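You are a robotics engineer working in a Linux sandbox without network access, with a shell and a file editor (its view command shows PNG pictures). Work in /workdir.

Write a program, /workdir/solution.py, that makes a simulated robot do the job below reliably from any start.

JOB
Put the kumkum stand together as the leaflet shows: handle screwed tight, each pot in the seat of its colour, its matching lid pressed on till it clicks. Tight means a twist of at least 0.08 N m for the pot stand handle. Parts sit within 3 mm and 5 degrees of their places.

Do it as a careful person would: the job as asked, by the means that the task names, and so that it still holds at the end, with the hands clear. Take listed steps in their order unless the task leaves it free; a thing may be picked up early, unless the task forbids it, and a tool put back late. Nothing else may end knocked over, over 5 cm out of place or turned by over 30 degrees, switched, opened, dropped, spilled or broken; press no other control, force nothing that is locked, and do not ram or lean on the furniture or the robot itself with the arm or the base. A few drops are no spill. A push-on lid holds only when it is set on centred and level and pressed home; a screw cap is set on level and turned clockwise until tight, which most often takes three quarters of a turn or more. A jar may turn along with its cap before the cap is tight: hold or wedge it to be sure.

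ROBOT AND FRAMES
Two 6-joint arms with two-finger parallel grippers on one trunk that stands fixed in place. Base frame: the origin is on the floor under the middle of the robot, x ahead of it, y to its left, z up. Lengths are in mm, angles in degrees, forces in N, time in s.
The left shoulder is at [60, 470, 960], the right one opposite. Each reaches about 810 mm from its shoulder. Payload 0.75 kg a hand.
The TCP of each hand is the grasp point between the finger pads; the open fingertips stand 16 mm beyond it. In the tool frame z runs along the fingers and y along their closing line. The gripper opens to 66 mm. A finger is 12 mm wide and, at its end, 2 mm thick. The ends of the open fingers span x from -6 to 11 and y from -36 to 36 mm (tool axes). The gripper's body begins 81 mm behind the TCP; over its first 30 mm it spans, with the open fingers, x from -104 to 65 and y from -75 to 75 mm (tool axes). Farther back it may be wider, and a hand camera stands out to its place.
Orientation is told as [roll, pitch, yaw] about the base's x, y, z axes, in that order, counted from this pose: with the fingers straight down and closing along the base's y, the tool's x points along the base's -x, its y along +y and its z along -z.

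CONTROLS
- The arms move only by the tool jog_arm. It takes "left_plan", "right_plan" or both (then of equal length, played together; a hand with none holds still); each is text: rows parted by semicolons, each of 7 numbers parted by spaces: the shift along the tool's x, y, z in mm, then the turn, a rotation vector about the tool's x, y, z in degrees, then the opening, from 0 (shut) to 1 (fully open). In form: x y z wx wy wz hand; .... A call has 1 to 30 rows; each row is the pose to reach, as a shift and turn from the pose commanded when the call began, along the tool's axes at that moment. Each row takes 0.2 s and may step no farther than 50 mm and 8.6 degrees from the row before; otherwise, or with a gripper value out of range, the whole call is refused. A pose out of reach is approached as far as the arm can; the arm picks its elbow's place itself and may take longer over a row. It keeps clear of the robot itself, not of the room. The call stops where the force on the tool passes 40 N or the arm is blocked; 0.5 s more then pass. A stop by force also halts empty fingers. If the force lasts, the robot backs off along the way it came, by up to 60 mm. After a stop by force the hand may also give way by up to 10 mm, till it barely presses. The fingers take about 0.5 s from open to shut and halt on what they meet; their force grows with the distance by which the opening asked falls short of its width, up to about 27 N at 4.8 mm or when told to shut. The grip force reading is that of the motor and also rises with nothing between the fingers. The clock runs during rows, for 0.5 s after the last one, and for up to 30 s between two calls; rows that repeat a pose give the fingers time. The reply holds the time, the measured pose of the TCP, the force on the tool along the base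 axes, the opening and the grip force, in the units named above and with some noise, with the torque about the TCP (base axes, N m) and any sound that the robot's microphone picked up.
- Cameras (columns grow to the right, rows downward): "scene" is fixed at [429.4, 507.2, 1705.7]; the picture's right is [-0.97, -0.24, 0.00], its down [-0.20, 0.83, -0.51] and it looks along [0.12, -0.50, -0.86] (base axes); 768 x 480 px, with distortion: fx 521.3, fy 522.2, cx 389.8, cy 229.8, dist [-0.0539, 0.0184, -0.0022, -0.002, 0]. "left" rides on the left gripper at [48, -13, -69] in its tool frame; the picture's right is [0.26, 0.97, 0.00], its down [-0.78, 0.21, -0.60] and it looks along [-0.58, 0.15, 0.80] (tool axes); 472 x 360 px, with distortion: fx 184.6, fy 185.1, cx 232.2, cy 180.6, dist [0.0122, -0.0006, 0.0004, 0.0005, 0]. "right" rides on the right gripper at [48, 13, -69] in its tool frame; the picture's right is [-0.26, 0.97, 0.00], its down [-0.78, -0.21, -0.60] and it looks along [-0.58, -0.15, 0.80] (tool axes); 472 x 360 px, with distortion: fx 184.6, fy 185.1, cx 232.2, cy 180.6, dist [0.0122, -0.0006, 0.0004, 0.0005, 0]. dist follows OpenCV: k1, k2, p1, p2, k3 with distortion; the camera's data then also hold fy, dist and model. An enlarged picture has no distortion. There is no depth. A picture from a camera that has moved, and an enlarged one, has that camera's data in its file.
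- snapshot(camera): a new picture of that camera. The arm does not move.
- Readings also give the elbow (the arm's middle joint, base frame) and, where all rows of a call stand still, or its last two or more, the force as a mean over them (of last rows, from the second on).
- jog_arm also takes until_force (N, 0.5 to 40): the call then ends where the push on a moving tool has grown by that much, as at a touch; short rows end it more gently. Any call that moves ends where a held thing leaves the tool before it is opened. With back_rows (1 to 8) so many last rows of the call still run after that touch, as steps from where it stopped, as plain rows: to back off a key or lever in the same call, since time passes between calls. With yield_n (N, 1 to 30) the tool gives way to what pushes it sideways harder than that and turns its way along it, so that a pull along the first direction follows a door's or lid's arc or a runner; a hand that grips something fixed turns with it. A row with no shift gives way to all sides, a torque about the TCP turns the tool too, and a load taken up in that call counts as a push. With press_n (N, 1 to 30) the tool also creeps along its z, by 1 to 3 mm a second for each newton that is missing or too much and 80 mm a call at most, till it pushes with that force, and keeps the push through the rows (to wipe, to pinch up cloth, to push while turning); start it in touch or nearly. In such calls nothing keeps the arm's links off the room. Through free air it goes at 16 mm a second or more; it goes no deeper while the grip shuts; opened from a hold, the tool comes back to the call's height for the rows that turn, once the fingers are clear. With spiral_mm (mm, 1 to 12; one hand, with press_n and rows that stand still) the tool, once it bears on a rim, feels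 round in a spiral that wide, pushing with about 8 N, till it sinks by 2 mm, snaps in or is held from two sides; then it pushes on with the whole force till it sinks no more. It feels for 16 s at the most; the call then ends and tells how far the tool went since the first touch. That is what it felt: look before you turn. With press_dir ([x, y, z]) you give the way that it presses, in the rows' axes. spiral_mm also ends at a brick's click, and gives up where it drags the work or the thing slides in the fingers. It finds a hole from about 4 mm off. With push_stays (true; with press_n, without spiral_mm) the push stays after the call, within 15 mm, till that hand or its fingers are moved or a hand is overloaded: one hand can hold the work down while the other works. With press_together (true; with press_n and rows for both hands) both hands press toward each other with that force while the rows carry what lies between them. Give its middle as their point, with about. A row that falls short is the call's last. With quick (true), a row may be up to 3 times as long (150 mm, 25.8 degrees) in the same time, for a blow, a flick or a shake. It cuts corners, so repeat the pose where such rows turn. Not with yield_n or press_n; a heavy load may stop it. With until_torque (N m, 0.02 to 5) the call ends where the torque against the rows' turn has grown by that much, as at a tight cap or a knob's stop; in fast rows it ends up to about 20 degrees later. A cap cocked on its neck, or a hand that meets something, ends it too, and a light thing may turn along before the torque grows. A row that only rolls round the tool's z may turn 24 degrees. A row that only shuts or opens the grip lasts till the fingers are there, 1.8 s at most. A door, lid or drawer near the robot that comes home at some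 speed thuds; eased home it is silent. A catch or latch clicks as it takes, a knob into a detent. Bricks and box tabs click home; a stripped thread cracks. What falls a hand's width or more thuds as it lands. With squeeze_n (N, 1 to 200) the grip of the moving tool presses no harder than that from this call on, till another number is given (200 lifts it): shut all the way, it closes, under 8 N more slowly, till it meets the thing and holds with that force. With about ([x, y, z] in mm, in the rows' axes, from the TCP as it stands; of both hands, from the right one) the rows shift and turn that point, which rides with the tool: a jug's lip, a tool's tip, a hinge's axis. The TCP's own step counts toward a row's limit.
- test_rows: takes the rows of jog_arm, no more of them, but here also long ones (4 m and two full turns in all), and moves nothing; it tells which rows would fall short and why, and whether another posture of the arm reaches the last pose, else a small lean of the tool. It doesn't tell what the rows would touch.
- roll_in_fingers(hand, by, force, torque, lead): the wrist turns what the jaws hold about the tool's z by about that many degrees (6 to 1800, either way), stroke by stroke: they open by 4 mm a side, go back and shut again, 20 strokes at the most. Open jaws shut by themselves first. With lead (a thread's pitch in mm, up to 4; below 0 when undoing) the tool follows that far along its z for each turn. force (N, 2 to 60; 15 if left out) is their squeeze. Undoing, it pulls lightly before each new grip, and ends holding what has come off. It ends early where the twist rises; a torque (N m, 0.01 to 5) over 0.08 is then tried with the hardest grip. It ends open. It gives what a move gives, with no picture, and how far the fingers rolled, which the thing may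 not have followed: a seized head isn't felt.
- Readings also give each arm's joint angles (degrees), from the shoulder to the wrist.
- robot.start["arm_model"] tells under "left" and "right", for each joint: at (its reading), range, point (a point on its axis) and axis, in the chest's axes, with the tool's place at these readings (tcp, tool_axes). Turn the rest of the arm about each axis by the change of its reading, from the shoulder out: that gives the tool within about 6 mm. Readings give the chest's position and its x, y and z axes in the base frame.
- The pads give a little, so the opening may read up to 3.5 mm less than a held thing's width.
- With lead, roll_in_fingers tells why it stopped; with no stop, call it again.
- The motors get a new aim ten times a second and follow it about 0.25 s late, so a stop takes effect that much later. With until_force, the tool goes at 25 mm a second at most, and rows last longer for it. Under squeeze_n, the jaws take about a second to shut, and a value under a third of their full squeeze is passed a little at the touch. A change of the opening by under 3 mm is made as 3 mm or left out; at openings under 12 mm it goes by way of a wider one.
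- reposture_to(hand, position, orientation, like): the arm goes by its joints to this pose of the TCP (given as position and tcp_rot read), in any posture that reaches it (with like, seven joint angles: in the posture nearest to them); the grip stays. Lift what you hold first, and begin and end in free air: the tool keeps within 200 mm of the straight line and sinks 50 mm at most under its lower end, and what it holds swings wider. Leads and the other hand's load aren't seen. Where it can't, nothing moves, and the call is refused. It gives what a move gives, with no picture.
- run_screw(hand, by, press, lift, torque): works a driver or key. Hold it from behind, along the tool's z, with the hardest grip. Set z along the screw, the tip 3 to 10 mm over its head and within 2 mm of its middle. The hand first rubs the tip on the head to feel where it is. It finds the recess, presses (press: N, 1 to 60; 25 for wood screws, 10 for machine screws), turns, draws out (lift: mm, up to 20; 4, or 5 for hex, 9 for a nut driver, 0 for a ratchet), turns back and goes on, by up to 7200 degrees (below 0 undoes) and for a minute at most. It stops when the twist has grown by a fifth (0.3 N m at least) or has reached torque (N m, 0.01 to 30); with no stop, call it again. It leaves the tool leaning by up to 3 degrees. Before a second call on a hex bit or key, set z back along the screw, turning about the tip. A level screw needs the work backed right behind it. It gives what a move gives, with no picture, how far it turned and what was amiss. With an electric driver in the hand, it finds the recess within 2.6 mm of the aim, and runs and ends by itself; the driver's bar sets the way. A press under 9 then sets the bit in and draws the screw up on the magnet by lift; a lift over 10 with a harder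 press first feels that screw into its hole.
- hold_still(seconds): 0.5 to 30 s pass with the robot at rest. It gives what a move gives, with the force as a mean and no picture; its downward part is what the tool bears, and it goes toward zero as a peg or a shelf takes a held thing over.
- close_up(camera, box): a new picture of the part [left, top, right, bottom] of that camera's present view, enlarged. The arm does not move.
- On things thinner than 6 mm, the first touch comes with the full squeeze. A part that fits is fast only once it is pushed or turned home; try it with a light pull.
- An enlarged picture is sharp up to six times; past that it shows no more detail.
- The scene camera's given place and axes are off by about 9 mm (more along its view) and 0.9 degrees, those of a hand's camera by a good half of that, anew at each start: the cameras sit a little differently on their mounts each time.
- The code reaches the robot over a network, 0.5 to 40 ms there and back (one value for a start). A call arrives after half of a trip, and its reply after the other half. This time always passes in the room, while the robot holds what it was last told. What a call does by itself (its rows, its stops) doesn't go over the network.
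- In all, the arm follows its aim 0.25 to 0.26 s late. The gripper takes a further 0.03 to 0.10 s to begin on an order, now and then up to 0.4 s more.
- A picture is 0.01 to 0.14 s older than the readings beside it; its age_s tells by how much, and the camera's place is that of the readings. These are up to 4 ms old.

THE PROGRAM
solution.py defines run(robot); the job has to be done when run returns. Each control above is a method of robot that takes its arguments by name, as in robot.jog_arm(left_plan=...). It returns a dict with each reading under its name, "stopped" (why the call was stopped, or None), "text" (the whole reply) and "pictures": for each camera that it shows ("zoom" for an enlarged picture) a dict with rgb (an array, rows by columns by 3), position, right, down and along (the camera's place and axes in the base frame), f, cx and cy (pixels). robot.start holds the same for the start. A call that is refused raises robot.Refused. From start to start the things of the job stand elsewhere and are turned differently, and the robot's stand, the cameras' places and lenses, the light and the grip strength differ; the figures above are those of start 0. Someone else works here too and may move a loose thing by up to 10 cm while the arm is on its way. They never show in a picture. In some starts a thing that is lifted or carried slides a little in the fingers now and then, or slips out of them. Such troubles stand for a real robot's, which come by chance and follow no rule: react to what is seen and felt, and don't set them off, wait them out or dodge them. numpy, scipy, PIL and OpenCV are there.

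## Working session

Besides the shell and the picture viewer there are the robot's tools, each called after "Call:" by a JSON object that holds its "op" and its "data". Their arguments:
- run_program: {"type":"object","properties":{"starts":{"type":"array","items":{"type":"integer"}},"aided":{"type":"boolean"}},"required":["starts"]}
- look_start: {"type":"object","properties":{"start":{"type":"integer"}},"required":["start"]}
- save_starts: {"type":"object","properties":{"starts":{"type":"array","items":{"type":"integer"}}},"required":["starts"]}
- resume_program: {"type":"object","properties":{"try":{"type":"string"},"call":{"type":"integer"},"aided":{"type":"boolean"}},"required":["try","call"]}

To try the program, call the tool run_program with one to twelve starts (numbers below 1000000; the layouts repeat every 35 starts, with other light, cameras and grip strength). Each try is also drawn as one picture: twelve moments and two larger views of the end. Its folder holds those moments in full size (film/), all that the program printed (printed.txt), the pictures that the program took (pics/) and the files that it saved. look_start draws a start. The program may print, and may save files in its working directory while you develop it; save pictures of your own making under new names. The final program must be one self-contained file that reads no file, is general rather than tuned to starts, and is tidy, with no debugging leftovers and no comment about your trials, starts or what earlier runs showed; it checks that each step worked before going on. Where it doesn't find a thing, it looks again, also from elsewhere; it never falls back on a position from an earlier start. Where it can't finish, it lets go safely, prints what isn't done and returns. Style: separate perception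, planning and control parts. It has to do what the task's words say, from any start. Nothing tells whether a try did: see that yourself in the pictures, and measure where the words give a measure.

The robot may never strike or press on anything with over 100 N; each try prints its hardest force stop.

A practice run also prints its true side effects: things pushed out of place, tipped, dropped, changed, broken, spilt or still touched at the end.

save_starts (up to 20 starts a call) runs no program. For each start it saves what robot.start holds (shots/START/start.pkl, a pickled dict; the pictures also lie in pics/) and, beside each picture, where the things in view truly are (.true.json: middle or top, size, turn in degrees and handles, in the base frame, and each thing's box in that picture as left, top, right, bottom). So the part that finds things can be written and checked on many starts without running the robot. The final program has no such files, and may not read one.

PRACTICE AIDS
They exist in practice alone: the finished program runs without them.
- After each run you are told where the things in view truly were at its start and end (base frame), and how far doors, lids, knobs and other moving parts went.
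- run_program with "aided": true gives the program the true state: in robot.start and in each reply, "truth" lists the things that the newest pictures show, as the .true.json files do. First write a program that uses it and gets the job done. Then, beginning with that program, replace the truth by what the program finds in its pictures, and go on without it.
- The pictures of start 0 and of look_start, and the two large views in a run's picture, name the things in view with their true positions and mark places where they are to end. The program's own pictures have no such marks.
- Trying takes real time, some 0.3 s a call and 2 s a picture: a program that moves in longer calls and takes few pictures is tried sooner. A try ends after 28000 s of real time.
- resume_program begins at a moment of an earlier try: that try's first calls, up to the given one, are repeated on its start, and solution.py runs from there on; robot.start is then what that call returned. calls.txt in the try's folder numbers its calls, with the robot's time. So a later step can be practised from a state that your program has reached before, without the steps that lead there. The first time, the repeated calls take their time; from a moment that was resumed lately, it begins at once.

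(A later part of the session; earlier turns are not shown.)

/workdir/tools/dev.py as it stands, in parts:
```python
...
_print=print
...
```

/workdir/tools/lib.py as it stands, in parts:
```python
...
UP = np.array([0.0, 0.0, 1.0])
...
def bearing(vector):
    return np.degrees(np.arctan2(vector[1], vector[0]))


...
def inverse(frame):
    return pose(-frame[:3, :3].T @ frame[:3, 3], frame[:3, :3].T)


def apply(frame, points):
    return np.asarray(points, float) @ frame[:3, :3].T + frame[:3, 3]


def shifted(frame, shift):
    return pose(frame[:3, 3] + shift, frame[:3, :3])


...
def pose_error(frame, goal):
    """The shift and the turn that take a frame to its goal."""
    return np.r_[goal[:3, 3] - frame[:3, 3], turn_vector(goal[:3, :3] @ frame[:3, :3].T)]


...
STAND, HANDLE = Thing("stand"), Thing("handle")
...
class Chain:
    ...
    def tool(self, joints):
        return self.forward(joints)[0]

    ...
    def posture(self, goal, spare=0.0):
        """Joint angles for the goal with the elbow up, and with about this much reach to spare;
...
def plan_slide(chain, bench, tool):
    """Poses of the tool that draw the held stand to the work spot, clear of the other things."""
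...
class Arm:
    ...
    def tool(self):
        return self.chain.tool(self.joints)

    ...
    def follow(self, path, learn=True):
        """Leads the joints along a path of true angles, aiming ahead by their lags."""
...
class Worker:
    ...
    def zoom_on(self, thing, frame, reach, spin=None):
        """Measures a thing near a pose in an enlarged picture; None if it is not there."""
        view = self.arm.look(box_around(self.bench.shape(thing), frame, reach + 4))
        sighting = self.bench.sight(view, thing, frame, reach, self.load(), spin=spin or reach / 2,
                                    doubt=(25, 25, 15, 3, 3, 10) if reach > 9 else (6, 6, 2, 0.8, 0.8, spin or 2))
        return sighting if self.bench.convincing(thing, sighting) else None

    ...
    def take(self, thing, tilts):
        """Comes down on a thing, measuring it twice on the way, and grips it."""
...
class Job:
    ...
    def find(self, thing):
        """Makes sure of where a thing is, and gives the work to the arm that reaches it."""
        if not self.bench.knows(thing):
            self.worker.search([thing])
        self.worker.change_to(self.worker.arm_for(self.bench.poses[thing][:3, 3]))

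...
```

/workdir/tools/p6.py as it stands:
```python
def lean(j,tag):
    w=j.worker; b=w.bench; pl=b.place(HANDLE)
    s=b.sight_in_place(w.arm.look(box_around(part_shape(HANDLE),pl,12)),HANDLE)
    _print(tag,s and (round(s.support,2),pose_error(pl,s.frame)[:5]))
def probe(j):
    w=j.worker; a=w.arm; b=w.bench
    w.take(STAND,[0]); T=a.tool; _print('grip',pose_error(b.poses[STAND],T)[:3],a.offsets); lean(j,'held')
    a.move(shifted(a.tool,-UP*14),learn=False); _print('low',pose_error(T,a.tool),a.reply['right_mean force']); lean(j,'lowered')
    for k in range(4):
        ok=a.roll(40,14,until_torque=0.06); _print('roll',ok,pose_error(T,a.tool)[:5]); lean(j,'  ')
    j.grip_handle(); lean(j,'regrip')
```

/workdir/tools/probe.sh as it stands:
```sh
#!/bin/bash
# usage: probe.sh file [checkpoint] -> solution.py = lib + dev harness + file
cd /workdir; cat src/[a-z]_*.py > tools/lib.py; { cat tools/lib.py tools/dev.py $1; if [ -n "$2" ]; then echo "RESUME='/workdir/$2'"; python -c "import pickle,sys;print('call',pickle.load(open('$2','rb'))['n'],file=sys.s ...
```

Call:
{"op": "resume_program", "data": {"try": "030_start3", "call": 149}}

```text
start 3: the program ran to its end; ended at 275 s after 15 calls; force stops 0; side effects: pot handle is still touched; picture: runs/031_start3/film.png
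truly, at the start (base frame, mm): three-seat pot stand middle [539.0, 15.0, 754.0], turned -77.0 degrees; red powder pot middle [474.0, 276.0, 762.0], turned -73.0 degrees; yellow powder pot middle [548.0, 298.0, 762.0], turned -73.0 degrees; green powder pot middle [500.0, 190.0, 762.0], turned -73.0 degrees; pot stand handle middle [545.0, -244.0, 791.0], turned -93.0 degrees; red pot lid middle [467.0, -240.0, 763.0], turned -93.0 degrees; yellow pot lid middle [473.0, -150.0, 763.0], turned -93.0 degrees; green pot lid middle [551.0, -154.0, 763.0], turned -93.0 degrees; pot lid tray middle [508.0, -197.0, 748.0], turned -93.0 degrees; powder pot tray middle [523.0, 244.0, 746.0], turned -73.0 degrees
truly, at the end (base frame, mm): three-seat pot stand middle [321.0, 22.0, 754.0], turned -28.0 degrees; red powder pot middle [474.0, 276.0, 762.0], turned -73.0 degrees; yellow powder pot middle [548.0, 298.0, 762.0], turned -73.0 degrees; green powder pot middle [500.0, 190.0, 762.0], turned -73.0 degrees; pot stand handle middle [316.0, 15.0, 807.0], turned -58.0 degrees; red pot lid middle [467.0, -240.0, 763.0], turned -94.0 degrees; yellow pot lid middle [473.0, -150.0, 763.0], turned -94.0 degrees; green pot lid middle [550.0, -155.0, 763.0], turned -94.0 degrees; powder pot tray middle [523.0, 244.0, 746.0], turned -73.0 degrees; pot lid tray middle [508.0, -197.0, 748.0], turned -94.0 degrees
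grip [-3.1 -2.3 81.8] [ 0.   0.3 -0.1 -2.3 -0.7 -0.6]
held (np.float32(0.68), array([ 0.6,  0.8,  1.9, -0.7,  0.9]))
[146] Traceback (most recent call last):
  File "solution.py", line 1803, in run
    try: probe(make_job(robot))
         ~~~~~^^^^^^^^^^^^^^^^^
  File "solution.py", line 1813, in probe
    a.move(shifted(a.tool,-UP*14),learn=False); _print('low',pose_error(T,a.tool),a.reply['right_mean force']); lean(j,'lowered')
                                                                                  ~~~~~~~^^^^^^^^^^^^^^^^^^^^
KeyError: 'right_mean force'

[146] real 17
```

```bash
cd /workdir; sed -i "s/,a.reply\['right_mean force'\])/,a.reply['right_ft_force'])/; s/    w.take(STAND,\[0\]); T=/    j.bring_stand(); w.take(STAND,[0]); T=/; s/(round(s.support,2),pose_error(pl,s.frame)\[:5\])/f'{s.support:.2f} {pose_error(pl,s.frame)[:5]}'/" tools/p6.py; tools/probe.sh tools/p6.py runs/030_start3/ck_2_1.pkl
```

```text
call 131
```

Call:
{"op": "resume_program", "data": {"try": "030_start3", "call": 131}}

```text
start 3: the program ran to its end; ended at 291 s after 48 calls; force stops 0; side effects: pot handle is still touched; picture: runs/032_start3/film.png
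truly, at the start (base frame, mm): three-seat pot stand middle [539.0, 15.0, 754.0], turned -77.0 degrees; red powder pot middle [474.0, 276.0, 762.0], turned -73.0 degrees; yellow powder pot middle [548.0, 298.0, 762.0], turned -73.0 degrees; green powder pot middle [500.0, 190.0, 762.0], turned -73.0 degrees; pot stand handle middle [545.0, -244.0, 791.0], turned -93.0 degrees; red pot lid middle [467.0, -240.0, 763.0], turned -93.0 degrees; yellow pot lid middle [473.0, -150.0, 763.0], turned -93.0 degrees; green pot lid middle [551.0, -154.0, 763.0], turned -93.0 degrees; pot lid tray middle [508.0, -197.0, 748.0], turned -93.0 degrees; powder pot tray middle [523.0, 244.0, 746.0], turned -73.0 degrees
truly, at the end (base frame, mm): three-seat pot stand middle [319.0, 23.0, 754.0], turned -23.0 degrees; red powder pot middle [474.0, 276.0, 762.0], turned -73.0 degrees; yellow powder pot middle [548.0, 298.0, 762.0], turned -73.0 degrees; green powder pot middle [500.0, 190.0, 762.0], turned -73.0 degrees; pot stand handle middle [314.0, 11.0, 806.0], turned 140.0 degrees; red pot lid middle [467.0, -240.0, 763.0], turned -94.0 degrees; yellow pot lid middle [473.0, -150.0, 763.0], turned -94.0 degrees; green pot lid middle [550.0, -155.0, 763.0], turned -94.0 degrees; powder pot tray middle [523.0, 244.0, 746.0], turned -73.0 degrees; pot lid tray middle [508.0, -197.0, 748.0], turned -94.0 degrees
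grip [-1.8  1.8 83.4] [ 0.   0.3 -0.2 -2.6 -0.4 -0.8]
held 0.77 [ 0.1  0.8  2.4 -0.7  0.4]
low [ 0.   0.1 -0.2  0.7 -0.4  0.1] [-2.6, -6.6, 21.3]
lowered 0.75 [-0.1  1.2  2.  -0.8  0.5]
roll True [ 0.1  0.2 -0.5  0.7 -0.4]
   0.83 [-0.3  0.9  3.1 -0.2  0.2]
roll True [ 0.1  0.  -1.   0.6 -0.2]
   0.84 [-0.1  0.7  3.4 -0.6 -0.3]
roll True [ 0.1 -0.1 -1.4  0.6 -0. ]
   0.79 [ 0.   0.5  2.5 -0.6 -0.4]
roll True [ 0.1 -0.1 -1.7  0.4  0.2]
   0.84 [ 0.1  0.4  2.8 -1.1 -0.5]
regrip 0.79 [ 0.8  0.2  3.6 -1.  -0.1]
[179] real 57
```

```bash
cd /workdir; cat > tools/p7.py <<'E'
def probe(j):
    w=j.worker; b=w.bench; j.find(STAND); a=w.arm
    w.take(STAND,range(16,50,4)); T=a.tool; _print(a.side,w.in_hand[:3,3],a.lags.round(1).tolist())
    goal=plan_slide(a.chain,b,shifted(a.tool,-UP*3))[0]
    path=a.chain.path(a.joints,a.chain.posture(goal),14.)
    for k in range(0,len(path),4):
        try: a.follow(path[k:k+4],learn=False)
        except Trouble as e: _print('STOP')
        e=pose_error(a.chain.tool(path[k:k+4][-1]),a.tool); 
        s=w.zoom_on(STAND,a.tool@w.in_hand,10,40)
        _print(a.tool[:3,3].round(),e[:3],a.width,s and (apply(inverse(a.tool)@s.frame,UP*24.5),s.frame[:3,2]*57,round(bearing(s.frame[:3,0]))))
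        if s: w.in_hand=inverse(a.tool)@s.frame
        if a.reply['stopped']: break
E
tools/probe.sh tools/p7.py runs/030_start2/ck_1_1.pkl
```

```text
call 32
```

```bash
cd /workdir && wc -l src/*.py && cat src/g_task.py
```

```text
   85 src/a_geometry.py
  215 src/b_parts.py
  409 src/c_vision.py
  110 src/d_kinematics.py
  230 src/e_planning.py
  207 src/f_control.py
  459 src/g_task.py
 1715 total


# ----------------------------------------------------------------------------------------
# Control: finding, taking and placing things
# ----------------------------------------------------------------------------------------

SQUEEZE = 30.0
LOW, HIGH = TABLE_Z + 28, TABLE_Z + 130


def box_around(shape, frame, margin):
    reach = shape.radius + margin
    return apply(frame, [heading(angle) * reach + UP * z for angle in range(0, 360, 45) for z in (0, shape.height)])


class Worker:
    """Both arms, of which one works while the other waits aside, and what that one holds."""

    def __init__(self, robot):
        self.arms = [Arm(robot, "left"), Arm(robot, "right")]
        self.arm = self.arms[1]
        self.bench = Bench()
        self.held = self.in_hand = None
        self.stand_seen_by = None

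    # Moving about

    def travel(self, goal, floor=LOW):
        arm, points = self.arm, gripper_points(round(self.arm.width))
        if self.held:
            points = np.vstack([points, load_points(self.held, self.in_hand)])
        around = self.bench.poses.get(STAND, pose(WORK_SPOT))[:3, 3]
        stops = plan_route(arm.chain, arm.joints, goal, points, posts(self.bench), around, floor)
        last = arm.chain.posture(goal)
        if stops is None or last is None:
            raise Trouble(f"the {arm.side} arm has no free way to {goal[:3, 3].round()}")
        for stop in stops + [last]:
            if np.abs(stop - arm.joints).max() > 0.5:
                arm.follow(arm.chain.path(arm.joints, stop, 22.0 if self.held else 30.0))

    def park(self):
        """Takes the arm aside. It sinks only once it is over the table."""
        aside = pose(self.arm.chain.shoulder * [0, 0.75, 0] + [360, 0, 930], tool_axes(0, 10))
        self.travel(aside, max(HIGH, self.arm.tool[2, 3] - 12))

    def arm_for(self, point):
        def distance(arm):
            return level_distance(point, arm.chain.shoulder)

        return self.arm if distance(self.arm) < 590 else min(self.arms, key=distance)

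    def change_to(self, arm):
        if arm is not self.arm:
            self.park()
            self.arm = arm

    # Finding things

    def load(self):
        """What the arm holds, as something that may hide other things."""
        return [(self.bench.shape(self.held), self.arm.tool @ self.in_hand)] if self.held else []

    def record(self, thing, sighting):
        frame, arm = sighting.frame, self.arm
        far = max(np.linalg.norm(frame[:3, 3] - apply(arm.tool, arm.mount[:3, 3])) / 150, 1)
        if thing == STAND:
            frame, self.stand_seen_by = arm.learn_level(frame, TABLE_Z, np.array([1.0, 0.5]) * far ** 2), arm
        elif self.bench.rivals(thing, frame) == [] and angle_between(frame[:3, 2], UP) < 8:
            frame = arm.learn_level(frame, TRAY_Z - 1, np.array([3.0, 2.0]) * far ** 2)
        self.bench.enter(thing, frame, merit(sighting))

    def zoom_on(self, thing, frame, reach, spin=None):
        """Measures a thing near a pose in an enlarged picture; None if it is not there."""
        view = self.arm.look(box_around(self.bench.shape(thing), frame, reach + 4))
        sighting = self.bench.sight(view, thing, frame, reach, self.load(), spin=spin or reach / 2,
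                                    doubt=(25, 25, 15, 3, 3, 10) if reach > 9 else (6, 6, 2, 0.8, 0.8, spin or 2))
        return sighting if self.bench.convincing(thing, sighting) else None

    def check(self, thing, reach, spin=None):
        """Measures a thing anew near where it was last seen; False if it is not there."""
        sighting = self.zoom_on(thing, self.bench.poses[thing], reach, spin)
        if sighting:
            self.record(thing, sighting)
        return bool(sighting)

    def expect(self, thing, reach, spin=None):
        if not self.check(thing, reach, spin):
            self.bench.doubt(thing)
            raise Trouble(f"{name_of(thing)} is not seen where it was")

    def face(self, point, distance, swing=0.0):
        """Brings the camera to where it sees a point aslant. Returns whether there is such a place."""
        tool = vantage(self.arm.chain, self.arm.mount, point, distance, swing)
        if tool is not None:
            self.travel(tool, HIGH)
        return tool is not None

    def survey(self, things, point, swing):
        """Looks over the table around a point for these things."""
        if not self.held:
            self.change_to(self.arm_for(point))
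        if not self.face(point, 280, swing):
            return
        arm, bench = self.arm, self.bench
        view = arm.look(point + grid([-130, 130], [-150, 150], [0, 70]))
        for thing in things:
            for frame in bench.candidates(view.seen_from(arm.tool @ arm.mount), thing, point, 190, self.load()):
                sighting = None if bench.is_sure(thing) else self.zoom_on(thing, frame, 10)
                if sighting and bench.plausible(thing, sighting) and merit(sighting) > bench.merits.get(thing, 0.0):
                    self.record(thing, sighting)

    def search(self, things):
        """Looks from one place after another till these things are found."""
        hints = [self.bench.poses[thing][:3, 3] for thing in things if thing in self.bench.poses]
        for thing in things:
            self.bench.doubt(thing)
        for count, (point, swing) in enumerate(lookouts(hints), 1):
            self.survey([thing for thing in things if not self.bench.is_sure(thing)], point, swing)
            if all(map(self.bench.is_sure, things)) or (count > 2 and all(map(self.bench.knows, things))):
                return
        raise Trouble(", ".join(name_of(thing) for thing in things if not self.bench.knows(thing)) + " could not be found")

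    # Taking and setting down

    def grasp_for(self, thing, tilts):
        tool = plan_grasp(self.arm.chain, self.bench, thing, tilts)
        if tool is None:
            self.bench.doubt(thing)
            raise Trouble(f"{name_of(thing)} is out of reach")
        return tool

    def take(self, thing, tilts):
        """Comes down on a thing, measuring it twice on the way, and grips it."""
        arm, grip = self.arm, grip_for(self.bench, thing)
        tool = self.grasp_for(thing, tilts)
        aslant = unit(tool[:3, 0] * [1, 1, 0]) * (60 if thing == HANDLE else 0)
        self.travel(shifted(tool, UP * 55 + aslant))
        arm.grip(FULL_OPENING)
        self.expect(thing, 30)
        tool = self.grasp_for(thing, tilts)
        axes = tool[:3, :3]
        arm.move(shifted(tool, UP * (14 if grip.height > 50 else 26)), step=15.0)
        self.expect(thing, 8)
        arm.grip(grip.opening)
        tool = grasp_pose(grip, self.bench.poses[thing], axes)
        arm.move(shifted(tool, UP * 8), step=8.0)
        arm.settle(tool, 1.0, grip.pad)
        self.in_hand = inverse(arm.tool) @ self.bench.poses[thing]
        self.in_hand[1, 3] -= apply(self.in_hand, UP * grip.height)[1]
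        arm.grip(0.0, squeeze_n=SQUEEZE)
        self.held = thing
        if not self.feels_held():
            self.held = None
            self.bench.doubt(thing)
            raise Trouble(f"the fingers closed to {arm.width} mm on {name_of(thing)}")

    def feels_held(self):
        return -5 < self.arm.width - grip_for(self.bench, self.held).width < 3

    def pick_up(self, part, tilts):
        self.take(part, tilts)
        self.bench.remove(part)
        self.arm.rise(24)
        self.check_hold()

    def check_hold(self):
        """Measures how the held part sits in the fingers."""
        arm, shape = self.arm, self.bench.shape(self.held)
        view = arm.look(box_around(shape, arm.tool @ self.in_hand, 10)).seen_from(arm.mount)
        sighting = locate_in_hand(view, shape, self.in_hand)
        if not (self.feels_held() and self.bench.convincing(self.held, sighting)):
            raise Trouble(f"{name_of(self.held)} is not seen in the fingers")
        self.in_hand = sighting.frame

    def let_go(self):
        """Opens the fingers, draws them clear and notes where the thing was left."""
        arm, thing, grip = self.arm, self.held, grip_for(self.bench, self.held)
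        self.bench.enter(thing, arm.tool @ self.in_hand)
        arm.relax()
        arm.grip(grip.opening)
        self.held = None
        arm.rise(48)
        arm.grip(FULL_OPENING)

    def set_down(self, spot):
        arm = self.arm
        tool = plan_placing(arm.chain, self.bench, self.held, self.in_hand, pose(spot))
        if tool is None:
            raise Trouble(f"{name_of(self.held)} cannot be set down")
        self.travel(shifted(tool, UP * 22))
        arm.settle(shifted(tool, UP * 12), 2.0)
        self.touch_down(tool)

    def touch_down(self, tool):
        """Sinks step by step toward a pose till the held part is borne, and lets go."""
        for above in np.arange(self.arm.tool[2, 3] - tool[2, 3] - 6, -20, -6):
            if self.arm.lower(tool, -above) > above + 5:
                break
        self.let_go()

    def leave_here(self):
        """Lowers what is held onto whatever is under it, and lets go."""
        if self.held:
            self.touch_down(shifted(self.arm.tool, UP * (TABLE_Z - (self.arm.tool @ self.in_hand)[2, 3])))

    def bring_over(self, gap, reach):
        """Holds a part this far over its place on the stand, both freshly measured."""
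        self.check_hold()
        self.expect(STAND, reach)
        tool = aligned(self.arm.tool, self.in_hand, self.bench.place(self.held))
        self.arm.settle(shifted(tool, UP * gap), 0.7, self.in_hand[:3, 3])
        return tool

    def offer(self, depth):
        """Sets the held part into its place, which it enters this far before it is home.
        Returns how far above its place it has come to rest."""
        arm, part = self.arm, self.held
        tool = plan_placing(arm.chain, self.bench, part, self.in_hand, self.bench.place(part), arm.field_of_view(arm.width))
        if tool is None:
            raise Trouble(f"{name_of(part)} cannot be brought to its place")
        self.travel(shifted(tool, UP * (depth + 24)))
        self.bring_over(depth + 10, 25)
        tool = self.bring_over(depth + 3, 6)
        arm.settle(shifted(tool, UP * (depth + 1.5)), 0.7, self.in_hand[:3, 3])
        arm.lower(tool, 2 - depth)
        return arm.lower(tool, 4)

    def free_hand(self):
        """After a step has gone wrong: leaves the hand empty, open and clear of the table."""
        arm = self.arm
        arm.relax()
        if self.held and arm.width < grip_for(self.bench, self.held).width / 2:
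            self.bench.poses[self.held] = pose(np.r_[(arm.tool @ self.in_hand)[:2, 3], TABLE_Z])
            self.bench.doubt(self.held)
            self.held = None
        if self.held == STAND:
            self.let_go()
        elif self.held:
            arm.rise(max(TABLE_Z + 45 - (arm.tool @ self.in_hand)[2, 3], 15))
            if not self.bench.knows(STAND):
                self.search([STAND])
            self.set_down(free_spot(self.bench, (arm.tool[:3, 3] + arm.chain.shoulder) / 2))
        else:
            arm.grip(min(arm.width + 20, FULL_OPENING))
            arm.rise(max(HIGH + 16 - arm.tool[2, 3], 5))
            arm.grip(FULL_OPENING)


# ----------------------------------------------------------------------------------------
# The job, step by step
# ----------------------------------------------------------------------------------------

TIGHT = 0.13
STROKE = 160.0
ATTEMPTS = 6


class Job:
    def __init__(self, robot):
        self.robot = robot
        self.worker = Worker(robot)
        self.bench = self.worker.bench
        self.tight = False

    def get_ready(self):
        for arm in self.worker.arms:
            self.worker.change_to(arm)
        self.worker.search([STAND, *PARTS])

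    def find(self, thing):
        """Makes sure of where a thing is, and gives the work to the arm that reaches it."""
        if not self.bench.knows(thing):
            self.worker.search([thing])
        self.worker.change_to(self.worker.arm_for(self.bench.poses[thing][:3, 3]))

    def bring_stand(self, within=40):
        """Draws the stand to where both arms reach all its seats from above."""
        worker = self.worker
        if not self.bench.knows(STAND):
            worker.search([STAND])
        if level_distance(self.bench.poses[STAND][:3, 3], WORK_SPOT) < within:
            return
        self.find(STAND)
        self.tight = False
        worker.take(STAND, range(16, 50, 4))
        for tool in plan_slide(worker.arm.chain, self.bench, shifted(worker.arm.tool, -UP * 3)):
            worker.arm.move(tool, step=14.0, learn=False)
        worker.let_go()
        worker.expect(STAND, 15, spin=60)

    def fetch(self, part):
        """Picks up a part, once the stand is so placed that the same arm can fit it."""
        worker = self.worker
        for within in (40, 8):
            self.bring_stand(within)
            if part != HANDLE and (not self.tight or abs(askew(self.bench.poses[STAND])) > 20):
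                self.screw_handle()
            self.find(part)
            if worker.stand_seen_by is not worker.arm:
                worker.search([STAND])
                self.find(part)
            tilts = placeable_tilts(worker.arm.chain, self.bench, part)
            if tilts:
                return worker.pick_up(part, tilts)
        raise Trouble(f"the place of {name_of(part)} is out of reach")

    def confirm(self, part):
        """Looks whether a part that was let go is in its place; if not, it counts as loose again."""
        bench, worker = self.bench, self.worker
        before, bench.fitted = bench.fitted, tuple(dict.fromkeys(bench.fitted + (part,)))
        bench.remove(part)
        for swing in [None] * (part != HANDLE) + [0.0, 35.0]:
            if swing is not None:
                worker.face(bench.place(part)[:3, 3] + UP * 25, 190, swing)
            if not worker.check(STAND, 8):
                worker.expect(STAND, 20, spin=40)
            place = bench.place(part)
            sighting = bench.sight_in_place(worker.arm.look(box_around(part_shape(part), place, 12)), part)
            if sighting and (np.linalg.norm(sighting.frame[:3, 3] - place[:3, 3]) < 3
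                             and angle_between(sighting.frame[:3, 2], place[:3, 2]) < 5):
                return
        bench.fitted = before
        if part not in before:
            bench.poses[part] = place
            if sighting:
                bench.enter(part, sighting.frame)
        raise Trouble(f"{name_of(part)} is not seen in its place")

    # The handle

    def set_handle(self):
        self.fetch(HANDLE)
        rest = self.worker.offer(11.0)
        if rest > 8:
            raise Trouble(f"the handle came to rest {rest:.0f} mm above its place")
        self.worker.let_go()
        self.bench.remove(HANDLE)
        self.bench.fitted = (HANDLE,)

    def grip_handle(self):
        """Takes the handle anew with the wrist turned back. Returns how far the stand has turned
        clockwise since it was last seen, and the twist that the wrist's own friction shows."""
        worker, arm, grip = self.worker, self.worker.arm, grip_for(self.bench, STAND)
        arm.relax()
        arm.grip(grip.opening)
        arm.roll(-STROKE - 6 - arm.wrist, 22)
        arm.roll(6, 2)
        friction = arm.twist(2)
        before = bearing(self.bench.poses[STAND][:3, 0])
        if not worker.check(STAND, 8) and not worker.check(STAND, 6, spin=180):
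            worker.expect(STAND, 25)
        tool = aligned(arm.tool, inverse(grasp_pose(grip, np.eye(4), FINGERS_DOWN)), self.bench.poses[STAND])
        arm.settle(shifted(tool, UP * 2), 0.8)
        worker.in_hand = inverse(arm.tool) @ self.bench.poses[STAND]
        arm.grip(0.0, squeeze_n=SQUEEZE)
        if not worker.feels_held():
            raise Trouble(f"the fingers closed to {arm.width} mm on the handle")
        return wrap(before - bearing(self.bench.poses[STAND][:3, 0])), friction

    def tighten(self, friction):
        """Presses the stand to the table and turns the handle slowly. Returns whether the twist
        is firmly there; gives up early where the handle still runs free."""
        arm, twists, tight = self.worker.arm, [], False
        arm.press(9)
        while len(twists) < 20 and not tight and (len(twists) < 5 or np.mean(twists[-3:]) > 0.045):
            arm.roll(4, 1, press_n=9 if len(twists) < 9 else 14)
            twists.append(arm.twist() - friction)
            tight = twists[-1] > TIGHT and arm.twist(3) - friction > TIGHT
        arm.roll(-1.0, 1)
        arm.ease()
        return tight

    def screw_handle(self):
        """Turns the handle, only ever clockwise, till it is tight and the stand, which then goes
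        with it, has one seat pointing away from the robot."""
        self.bring_stand()
        self.find(STAND)
        worker, arm = self.worker, self.worker.arm
        worker.take(STAND, [0])
        self.tight = False
        for _ in range(12):
            if self.tight:
                arm.move(shifted(arm.tool, UP * 4), learn=False)
                arm.roll((askew(self.bench.poses[STAND]) - 2) % 120, 8)
                resisted = True
            else:
                arm.move(shifted(arm.tool, -UP * 14), learn=False)
                resisted = not arm.roll(STROKE - arm.wrist, 14, until_torque=0.06)
            dragged, friction = self.grip_handle()
            self.tight = (resisted or abs(dragged) > 8) and self.tighten(friction)
            if self.tight and abs(askew(self.bench.poses[STAND])) < 12:
                worker.in_hand = inverse(arm.tool) @ self.bench.poses[STAND]
                worker.let_go()
                return self.confirm(HANDLE)
        raise Trouble("the handle does not get tight")

    # The pots and their lids

    def seat_pot(self, pot):
        self.fetch(pot)
        for _ in range(3):
            if self.worker.offer(SEAT_TOP - SEAT_FLOOR) < 3:
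                self.worker.let_go()
                return self.confirm(pot)
            self.worker.arm.rise(20)
        raise Trouble(f"{name_of(pot)} does not go into its seat")

    def press_lid(self, lid):
        self.fetch(lid)
        arm = self.worker.arm
        clicks = arm.clicks
        for _ in range(3):
            self.worker.offer(POT_TOP - LID_ON_POT)
            for force in (10, 16, 22, 27, 30):
                if arm.clicks == clicks:
                    arm.press(force)
            arm.ease()
            if arm.clicks > clicks:
                self.worker.let_go()
                return self.confirm(lid)
            arm.rise(20)
        raise Trouble(f"{name_of(lid)} does not click")

    # The whole

    def steps(self):
        return ([("find the stand and its parts", self.get_ready),
                 ("set the handle on the stud", self.set_handle),
                 ("screw the handle tight", self.screw_handle)]
                + [(f"seat {name_of(pot)}", functools.partial(self.seat_pot, pot)) for pot in POTS]
                + [(f"press on {name_of(lid)}", functools.partial(self.press_lid, lid)) for lid in LIDS]
                + [("draw the hands clear", self.worker.park)])

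    def attempt(self, step, attempts=ATTEMPTS):
        """Does a step, beginning anew with a free hand after each trouble. Returns whether it worked."""
        for count in range(attempts):
            try:
                if count:
                    self.worker.free_hand()
                step()
                return True
            except (Trouble, self.robot.Refused) as trouble:
                print(f"Trouble: {trouble}")
        return False

    def run(self):
        steps = self.steps()
        for number, (_, step) in enumerate(steps):
            if not self.attempt(step):
                if not self.attempt(self.worker.free_hand, 2):
                    self.attempt(self.worker.leave_here, 1)
                self.attempt(self.worker.park, 2)
                print("Not done: " + "; ".join(name for name, _ in steps[number:]))
                return
        print("The kumkum stand is put together.")


def run(robot):
    Job(robot).run()
```

```bash
cd /workdir && cat src/f_control.py && cat tools/p7.py && cat tools/probe.sh
```

```text
# ----------------------------------------------------------------------------------------
# Control: one arm with its camera
# ----------------------------------------------------------------------------------------

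class Trouble(Exception):
    """A step did not work out; the message says what was seen or felt."""


class Arm:
    """Moves an arm whose joints are soft, rub, and read a little off.

    The true joint angles are the readings plus offsets, which are learnt from things that are
    seen to stand level. A joint comes to rest short of its aim by a lag, which depends on the
    way that it last moved and is learnt from the readings."""

    def __init__(self, robot, side):
        self.robot, self.side = robot, side
        self.chain = Chain(robot.start, side)
        self.offsets = np.zeros(6)
        self.offset_doubt = np.diag(np.square([0.8, 0.9, 1.3, 2.0, 2.5, 1.0]))
        self.lags = np.array([[-0.12, -1.7, -0.1, -0.15, -1.1, -0.15], [0.1, 0.05, 0.6, 0.15, -0.8, 0.15]])
        self.ways = np.zeros(6, int)
        self.read = self.chain.home
        self.clicks = 0
        self.note(robot.start)
        self.aim = self.read + self.lags.mean(axis=0)
        self.opening = FULL_OPENING
        self.lens = robot.start["pictures"][side]
        self.given_mount = inverse(read_tool(robot.start, side)) @ given_camera(self.lens)
        self.mount, self.calibrated = self.given_mount, False
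        self.calibrate_camera(self.lens)

    @property
    def joints(self):
        return self.read + self.offsets

    @property
    def tool(self):
        return self.chain.tool(self.joints)

    @property
    def width(self):
        return self.reply[self.side + "_grip_width"]

    @property
    def wrist(self):
        """How far the tool is rolled clockwise from the middle of its range."""
        return self.read[5] * self.chain.roll_sign

    def note(self, reply):
        self.reply = reply
        self.clicks += any(line.startswith("heard") and ("snap" in line or "click" in line)
                           for line in reply["text"].splitlines())
        self.read = np.array(reply[self.side + "_joint angles"])[MOVING_JOINTS]
        self._refine(read_tool(reply, self.side))
        return reply

    def _refine(self, read_pose):
        joints = self.chain.solve(read_pose, self.read)
        self.read = self.read if joints is None else joints

    # Moving

    def play(self, aims, **options):
        """Sends the aims (joint angles as commanded) as rows, in as few calls as will do."""
        rows = [row for last, aim in zip([self.aim] + aims, aims) for row in self._rows_between(last, aim)]
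        for begin in range(0, len(rows), 30):
            back = inverse(self.chain.tool(self.aim))
            moves = [back @ self.chain.tool(row) for row in rows[begin:begin + 30]]
            self.jog([np.r_[move[:3, 3], turn_vector(move)] for move in moves], **options)
            if self.reply["stopped"]:
                self.forget_aim()
                raise Trouble(f"the {self.side} arm stopped: {self.reply['stopped']}")
            self.aim = rows[begin:begin + 30][-1]

    def _rows_between(self, last, aim):
        change = pose_error(self.chain.tool(last), self.chain.tool(aim))
        if np.linalg.norm(change[:3]) < 46 and np.linalg.norm(change[3:]) < 8.2:
            return [aim]
        return self._rows_between(last, (last + aim) / 2) + self._rows_between((last + aim) / 2, aim)

    def jog(self, rows, **options):
        plan = ";".join(" ".join(f"{value:.3f}" for value in [*row, self.opening / FULL_OPENING]) for row in rows)
        return self.note(self.robot.jog_arm(**{self.side + "_plan": plan}, **options))

    def forget_aim(self):
        """After a call that chose its own aim, the next move has to learn it anew."""
        self.aim = self.read.copy()

    def follow(self, path, learn=True):
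        """Leads the joints along a path of true angles, aiming ahead by their lags."""
        aims, last, aim = [], self.joints, self.aim
        for joints in path:
            moving = np.abs(joints - last) > 0.03
            self.ways = np.where(moving, joints > last, self.ways)
            aim = np.where(moving, joints - self.offsets + self.lags[self.ways, range(6)], aim)
            last = np.where(moving, joints, last)
            aims.append(aim)
        moved = aim != self.aim
        self.play(aims + aims[-1:])
        if learn:
            short = np.clip(last - self.joints, -2.5, 2.5) * moved
            self.lags += 0.5 * short
            self.lags[self.ways, range(6)] += 0.2 * np.clip(short, -0.4, 0.4)

    def move(self, goal, step=28.0, learn=True):
        joints = self.chain.posture(goal)
        if joints is None:
            raise Trouble(f"the {self.side} arm does not reach {goal[:3, 3].round()}")
        self.follow(self.chain.path(self.joints, joints, step), learn)

    def settle(self, goal, within, point=(0, 0, 0), tries=4):
        """Moves to the goal till a point (tool frame) is this close to its place, seen from above."""
        for _ in range(tries):
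            self.move(goal, step=8.0)
            error = apply(goal, point) - apply(self.tool, point)
            if np.linalg.norm(error * [1, 1, 0.5]) < within:
                break

    def lower(self, goal, beyond):
        """Sinks to the goal and at most this far beyond it, till something bears the load.
        Returns how far above the goal the tool has come to rest."""
        self.move(shifted(goal, -UP * beyond), step=3.0, learn=False)
        return self.tool[2, 3] - goal[2, 3]

    def relax(self):
        """Stops pressing on whatever the tool touches."""
        self.play([self.read + self.lags[self.ways, range(6)]] * 2)

    def rise(self, height):
        self.move(self.chain.raised(self.tool, height), step=12.0)

    def press(self, force, rows=7):
        """Pushes straight down with this force; the push lasts till it is eased."""
        return self.jog(np.zeros((rows, 6)), press_n=force, press_dir=(-self.tool[2, :3]).round(4).tolist())

    def ease(self):
        self.press(1, rows=10)
        self.aim = self.read + self.lags[self.ways, range(6)]

    def twist(self, readings=0):
        """The torque against a clockwise turn of the tool: as last read, or a mean of new readings."""
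        replies = [self.note(self.robot.hold_still(seconds=0.5)) for _ in range(readings)] or [self.reply]
        return -np.mean([reply[self.side + "_torque"] for reply in replies], axis=0) @ self.tool[:3, 2]

    def roll(self, angle, step, **options):
        """Turns the tool about its own axis. Returns whether the call ran to its end."""
        count = int(np.clip(np.ceil(abs(angle) / step), 1, 29))
        self.jog([(0, 0, 0, 0, 0, angle * min(k + 1, count) / count) for k in range(count + 1)], **options)
        if self.reply["stopped"]:
            self.forget_aim()
        else:
            self.aim = self.aim + [0, 0, 0, 0, 0, angle * self.chain.roll_sign]
        return not self.reply["stopped"]

    def grip(self, opening, **options):
        self.opening = opening
        self.jog(np.zeros((3, 6)), **options)

    # Seeing

    def look(self, points=None):
        """A view that shows these points (base frame) as large as may be; with none, the widest."""
        if not self.calibrated and self.width > FULL_OPENING - 2:
            self.calibrate_camera(self.robot.snapshot(camera=self.side)["pictures"][self.side])
        size = np.array(self.lens["rgb"].shape[1::-1], float)
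        middle, zoom = size / 2, 1.0
        if points is not None:
            local = apply(inverse(self.tool @ self.mount), points)
            pixels = local[:, :2] / np.maximum(local[:, 2:], 1) * self.lens["f"] + [self.lens["cx"], self.lens["cy"]]
            low, high = np.clip([pixels.min(axis=0), pixels.max(axis=0)], 0, size)
            zoom = np.clip((size / np.maximum(high - low, 1)).min(), 1, 5)
            middle = np.clip((low + high) / 2, size / zoom / 2, size - size / zoom / 2)
        box = np.round(np.r_[middle - size / zoom / 2, middle + size / zoom / 2]).astype(int).tolist()
        picture = self.robot.close_up(camera=self.side, box=box)["pictures"]["zoom"]
        self._refine(given_camera(picture) @ inverse(self.given_mount))
        view = View(picture, self.tool @ self.mount)
        view.mask_fingers(self.tool, self.width)
        return view

    def field_of_view(self, opening):
        """What the camera can see past the fingers, as a view in the tool's frame."""
        view = View(self.lens, self.mount)
        view.mask_fingers(np.eye(4), opening)
        return view

    def calibrate_camera(self, picture):
        """Finds the camera's true place on the gripper from a picture of the open fingers."""
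        fingers, support = locate_fingers(View(picture, self.given_mount), self.width)
        if support > 0.7:
            self.mount, self.calibrated = inverse(fingers) @ self.given_mount, True

    def learn_level(self, frame, height, doubt):
        """Corrects the offsets by a thing that was seen at this pose and is known to stand level
        at this height (doubt: of its height and its lean). Returns its corrected pose."""
        tool, jacobian = self.chain.forward(self.joints)
        rise = jacobian[2] + np.radians(np.cross(jacobian[3:].T, frame[:3, 3] - tool[:3, 3]))[:, 2]
        rows = np.array([rise, jacobian[3], jacobian[4]])
        errors = np.r_[height - frame[2, 3], turn_vector(turn_between(frame[:3, 2], UP))[:2]]
        self.offset_doubt += np.diag(np.square([0.0, 0.04, 0.06, 0.12, 0.12, 0.0]))
        noise = np.diag(np.square([doubt[0], doubt[1], doubt[1]]))
        gain = self.offset_doubt @ rows.T @ np.linalg.inv(rows @ self.offset_doubt @ rows.T + noise)
        self.offsets = self.offsets + gain @ errors
        self.offset_doubt -= gain @ rows @ self.offset_doubt
        return self.tool @ inverse(tool) @ frame
def probe(j):
    w=j.worker; b=w.bench; j.find(STAND); a=w.arm
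    w.take(STAND,range(16,50,4)); T=a.tool; _print(a.side,w.in_hand[:3,3],a.lags.round(1).tolist())
    goal=plan_slide(a.chain,b,shifted(a.tool,-UP*3))[0]
    path=a.chain.path(a.joints,a.chain.posture(goal),14.)
    for k in range(0,len(path),4):
        try: a.follow(path[k:k+4],learn=False)
        except Trouble as e: _print('STOP')
        e=pose_error(a.chain.tool(path[k:k+4][-1]),a.tool); 
        s=w.zoom_on(STAND,a.tool@w.in_hand,10,40)
        _print(a.tool[:3,3].round(),e[:3],a.width,s and (apply(inverse(a.tool)@s.frame,UP*24.5),s.frame[:3,2]*57,round(bearing(s.frame[:3,0]))))
        if s: w.in_hand=inverse(a.tool)@s.frame
        if a.reply['stopped']: break
#!/bin/bash
# usage: probe.sh file [checkpoint] -> solution.py = lib + dev harness + file
cd /workdir; cat src/[a-z]_*.py > tools/lib.py; { cat tools/lib.py tools/dev.py $1; if [ -n "$2" ]; then echo "RESUME='/workdir/$2'"; python -c "import pickle,sys;print('call',pickle.load(open('$2','rb'))['n'],file=sys.stderr)"; else echo "RESUME=None"; fi; } > solution.py; python -m py_compile solution.py
```

```bash
cd /workdir && cat src/b_parts.py | sed -n 1,215p
```

```text
# ----------------------------------------------------------------------------------------
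# Perception: the parts' shapes (origin in the middle of the underside, z up)
# ----------------------------------------------------------------------------------------

TABLE_Z = 740.0
TRAY_Z = 745.0
COLOURS = ("red", "yellow", "green")
SEAT_BEARING = {"green": 0.0, "red": 120.0, "yellow": 240.0}
SEAT_CIRCLE = 53.0
SEAT_FLOOR = 11.0
SEAT_TOP = 18.4
BOSS_TOP = 16.7
STUD_TOP = 27.7
POT_TOP = 34.6
LID_ON_POT = 29.0

Thing = namedtuple("Thing", "kind colour", defaults=[None])
STAND, HANDLE = Thing("stand"), Thing("handle")
POTS = [Thing("pot", colour) for colour in COLOURS]
LIDS = [Thing("lid", colour) for colour in reversed(COLOURS)]
PARTS = [HANDLE, *POTS, *LIDS]


def name_of(thing):
    return f"the {thing.colour} {thing.kind}" if thing.colour else f"the {thing.kind}"


def on_table(point, margin=0.0):
    """Whether a point lies over the part of the table that the arms can work on."""
    return 215 - margin < point[0] < 730 + margin and abs(point[1]) < 500 + margin


class Lathe:
    """A turned solid. The profile of (radius, height) runs from the axis below to the axis
    above; creases are the corners that show as a line, painted the stretches that are coloured
    and tinted those whose colour says nothing."""

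    CELLS_PER_MM = 4

    def __init__(self, profile, creases=(), painted=(), tinted=(), colour=None, at=(0, 0, 0)):
        self.profile = np.array(profile, float)
        self.creases, self.painted, self.tinted = creases, painted, tinted
        self.colour = colour
        self.at = np.array(at, float)
        steps = np.diff(self.profile, axis=0)
        self.lengths = np.linalg.norm(steps, axis=1)
        self.slopes = steps / self.lengths[:, None]
        self.normals = self.slopes[:, ::-1] * [1, -1]
        self.radius = self.profile[:, 0].max()
        self.low, self.high = self.profile[:, 1].min(), self.profile[:, 1].max()
        self.section = self._section()

    def _section(self):
        """The solid's cross-section as a raster, shrunk a little."""
        corners = np.round((self.profile - [0, self.low]) * self.CELLS_PER_MM).astype(np.int32) + [0, 2]
        raster = np.zeros((corners[:, 1].max() + 3, corners[:, 0].max() + 3), np.uint8)
        cv2.fillPoly(raster, [corners], 1)
        return cv2.erode(raster, np.ones((3, 3), np.uint8)) > 0

    def contains(self, points):
        local = points - self.at
        column = np.round(np.hypot(local[..., 0], local[..., 1]) * self.CELLS_PER_MM).astype(int)
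        row = np.round((local[..., 2] - self.low) * self.CELLS_PER_MM).astype(int) + 2
        rows, columns = self.section.shape
        return self.section[np.clip(row, 0, rows - 1), np.minimum(column, columns - 1)]

    def hides(self, points, eye):
        """Which points have this solid between themselves and the eye."""
        rays = eye - points
        rays /= np.linalg.norm(rays, axis=1)[:, None]
        offsets = self.at + UP * (self.low + self.high) / 2 - points
        nearest = np.sum(offsets * rays, axis=1)
        reach = np.hypot(self.radius, (self.high - self.low) / 2)
        half_chord = np.sqrt(np.maximum(reach ** 2 - np.sum(offsets ** 2, axis=1) + nearest ** 2, 0))
        begin, end = np.maximum(nearest - half_chord, 0.6), nearest + half_chord
        near = end > begin
        along = begin[near, None] + (end - begin)[near, None] * np.linspace(0, 1, int(2 * reach))
        hidden = np.zeros(len(points), bool)
        hidden[near] = self.contains(points[near, None] + along[..., None] * rays[near, None]).any(axis=1)
        return hidden

    def outline(self, eye, spacing):
        """Points and tangents of the creases and the silhouette, as seen from the eye."""
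        local = eye - self.at
        distance, side = max(np.hypot(local[0], local[1]), 1e-6), np.arctan2(local[1], local[0])
        rows = []
        for i in range(1, len(self.profile) - 1):
            radius, height = self.profile[i]
            angles = np.linspace(0, 2 * np.pi, max(6, int(2 * np.pi * radius / spacing)), endpoint=False)
            below, above = (n[0] * (distance * np.cos(angles - side) - radius) + n[1] * (local[2] - height) > 0
                            for n in self.normals[i - 1:i + 1])
            convex = self.normals[i - 1] @ self.slopes[i] < 0
            shown = ((below ^ above) & convex) | (below & above & (i in self.creases))
            rows += [(radius, height, angle, 0, 1, 0) for angle in angles[shown]]
        for start, slope, normal, length in zip(self.profile, self.slopes, self.normals, self.lengths):
            count = round(length / spacing) if normal[0] > 1e-3 else 0
            for k in range(count):
                radius, height = start + slope * length * (k + 0.5) / count
                cosine = (radius - normal[1] * (local[2] - height) / normal[0]) / distance
                if abs(cosine) < 1:
                    rows += [(radius, height, side + way * np.arccos(cosine), slope[0], 0, slope[1])
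                             for way in (1, -1)]
        radius, height, angle, outward, around, upward = np.array(rows).reshape(-1, 6).T
        cos, sin = np.cos(angle), np.sin(angle)
        return (np.c_[radius * cos, radius * sin, height] + self.at,
                np.c_[outward * cos - around * sin, outward * sin + around * cos, upward])

    def skin(self, eye, spacing):
        """Points of the surface that faces the eye, and each one's colour (-1 for bare metal)."""
        rows = []
        for i, (start, slope, normal, length) in enumerate(zip(self.profile, self.slopes, self.normals, self.lengths)):
            colour = COLOURS.index(self.colour) if i in self.painted else -1
            count = 0 if i in self.tinted else round(length / spacing)
            for k in range(count):
                radius, height = start + slope * length * (k + 0.5) / count
                for angle in np.linspace(0, 2 * np.pi, max(1, int(2 * np.pi * radius / spacing)), endpoint=False):
                    rows.append((radius, height, angle + k, normal[0], normal[1], colour))
        radius, height, angle, outward, upward, colour = np.array(rows).reshape(-1, 6).T
        points = np.c_[radius * np.cos(angle), radius * np.sin(angle), height] + self.at
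        rays = (eye - points) / np.linalg.norm(eye - points, axis=1)[:, None]
        facing = np.sum(rays * np.c_[outward * np.cos(angle), outward * np.sin(angle), upward], axis=1) > 0.3
        return points[facing], colour[facing].astype(int)


class Shape:
    """Solids that move as one; the plates among them are fused into one flat piece."""

    def __init__(self, solids, plates=()):
        self.plates = list(plates)
        self.solids = list(solids) + self.plates
        self.is_round = not plates
        self.radius = max(np.hypot(*s.at[:2]) + s.radius for s in self.solids)
        self.height = max(s.at[2] + s.high for s in self.solids)

    def hides(self, points, eye):
        hidden = np.zeros(len(points), bool)
        for solid in self.solids:
            hidden[~hidden] = solid.hides(points[~hidden], eye)
        return hidden

    def outline(self, eye, spacing):
        pieces = []
        for solid in self.solids:
            points, tangents = solid.outline(eye, spacing)
            free = np.ones(len(points), bool)
            for other in self.plates if solid in self.plates else ():
                if other is not solid:
                    free &= np.hypot(*(points - other.at)[:, :2].T) > other.radius + 2
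            pieces.append((points[free], tangents[free]))
        return self._in_sight(pieces, eye)

    def skin(self, eye, spacing):
        return self._in_sight([solid.skin(eye, spacing) for solid in self.solids], eye)

    def _in_sight(self, pieces, eye):
        points, extras = (np.concatenate(column) for column in zip(*pieces))
        seen = ~self.hides(points, eye)
        return points[seen], extras[seen]


def seat_middle(colour):
    return heading(SEAT_BEARING[colour]) * SEAT_CIRCLE


def place_of(kind, colour=None):
    """Where a part belongs, in the stand's frame."""
    if kind == "handle":
        return UP * BOSS_TOP
    return seat_middle(colour) + UP * (SEAT_FLOOR + (LID_ON_POT if kind == "lid" else 0.0))


def part_solid(kind, colour=None, at=(0, 0, 0)):
    if kind == "handle":
        return Lathe([(0, 0), (12.4, 0), (12.4, 4.6), (5.7, 20.8), (9, 26.2), (5.5, 32.1), (5.5, 45.5),
                      (12.5, 55.2), (12.5, 74.2), (1, 92.1), (0, 92.1)], creases=(4,), at=at)
    if kind == "pot":
        powder = (11,) if colour != "green" else ()
        return Lathe([(0, 0), (16.9, 0), (17.7, 0.8), (17.7, 10.6), (23.35, 13.65), (23.25, 19.6), (22.5, 27.6),
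                      (17.25, 29.5), (17.25, POT_TOP), (16.05, POT_TOP), (16.05, 31), (15, 31), (0, 31)],
                     creases=(4, 6, 9), painted=(4, 5) + powder, tinted=(7, 9), colour=colour, at=at)
    return Lathe([(0, 2.85), (22.7, 2.85), (22.1, 7), (20.4, 10.4), (17.05, 13.8), (13.85, 15.5), (4.5, 19.8),
                  (4.5, 22.4), (7, 22.9), (7, 30.9), (2.9, 35), (0, 35)],
                 creases=(9,), painted=(1, 2, 3, 4, 5), tinted=(6, 8), colour=colour, at=at)


def seat_solid(colour, at=(0, 0, 0)):
    return Lathe([(0, 10.5), (22.3, 10.5), (22.3, 17.7), (21.6, SEAT_TOP), (19.05, SEAT_TOP), (18.35, 17.7),
                  (18.35, SEAT_FLOOR), (0, SEAT_FLOOR)], creases=(5,), painted=(1, 3, 5, 6), colour=colour, at=at)


@functools.cache
def part_shape(part):
    return Shape([part_solid(*part)])


@functools.cache
def seat_shape(colour, fitted):
    """One seat with what is in it, about its own axis."""
    return Shape([seat_solid(colour)] + [part_solid(*part, place_of(*part) - seat_middle(colour))
                                         for part in fitted if part[1] == colour])


@functools.cache
def stand_shape(fitted=()):
    """The stand with the parts (kind, colour) that are on it."""
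    def plate(radius, at):
        return Lathe([(0, 5.4), (radius, 5.4), (radius, 10), (radius - 0.5, 10.5), (0, 10.5)], creases=(2,), at=at)

    solids = [Lathe([(0, 10.5), (16.9, 10.5), (13.45, BOSS_TOP), (3.9, BOSS_TOP), (3.9, STUD_TOP - 1),
                     (2.9, STUD_TOP), (0, STUD_TOP)], creases=(1, 2))]
    solids += [seat_solid(colour, seat_middle(colour)) for colour in COLOURS]
    solids += [part_solid(*part, place_of(*part)) for part in fitted]
    return Shape(solids, [plate(39.85, (0, 0, 0))] + [plate(30.85, seat_middle(colour)) for colour in COLOURS])
```

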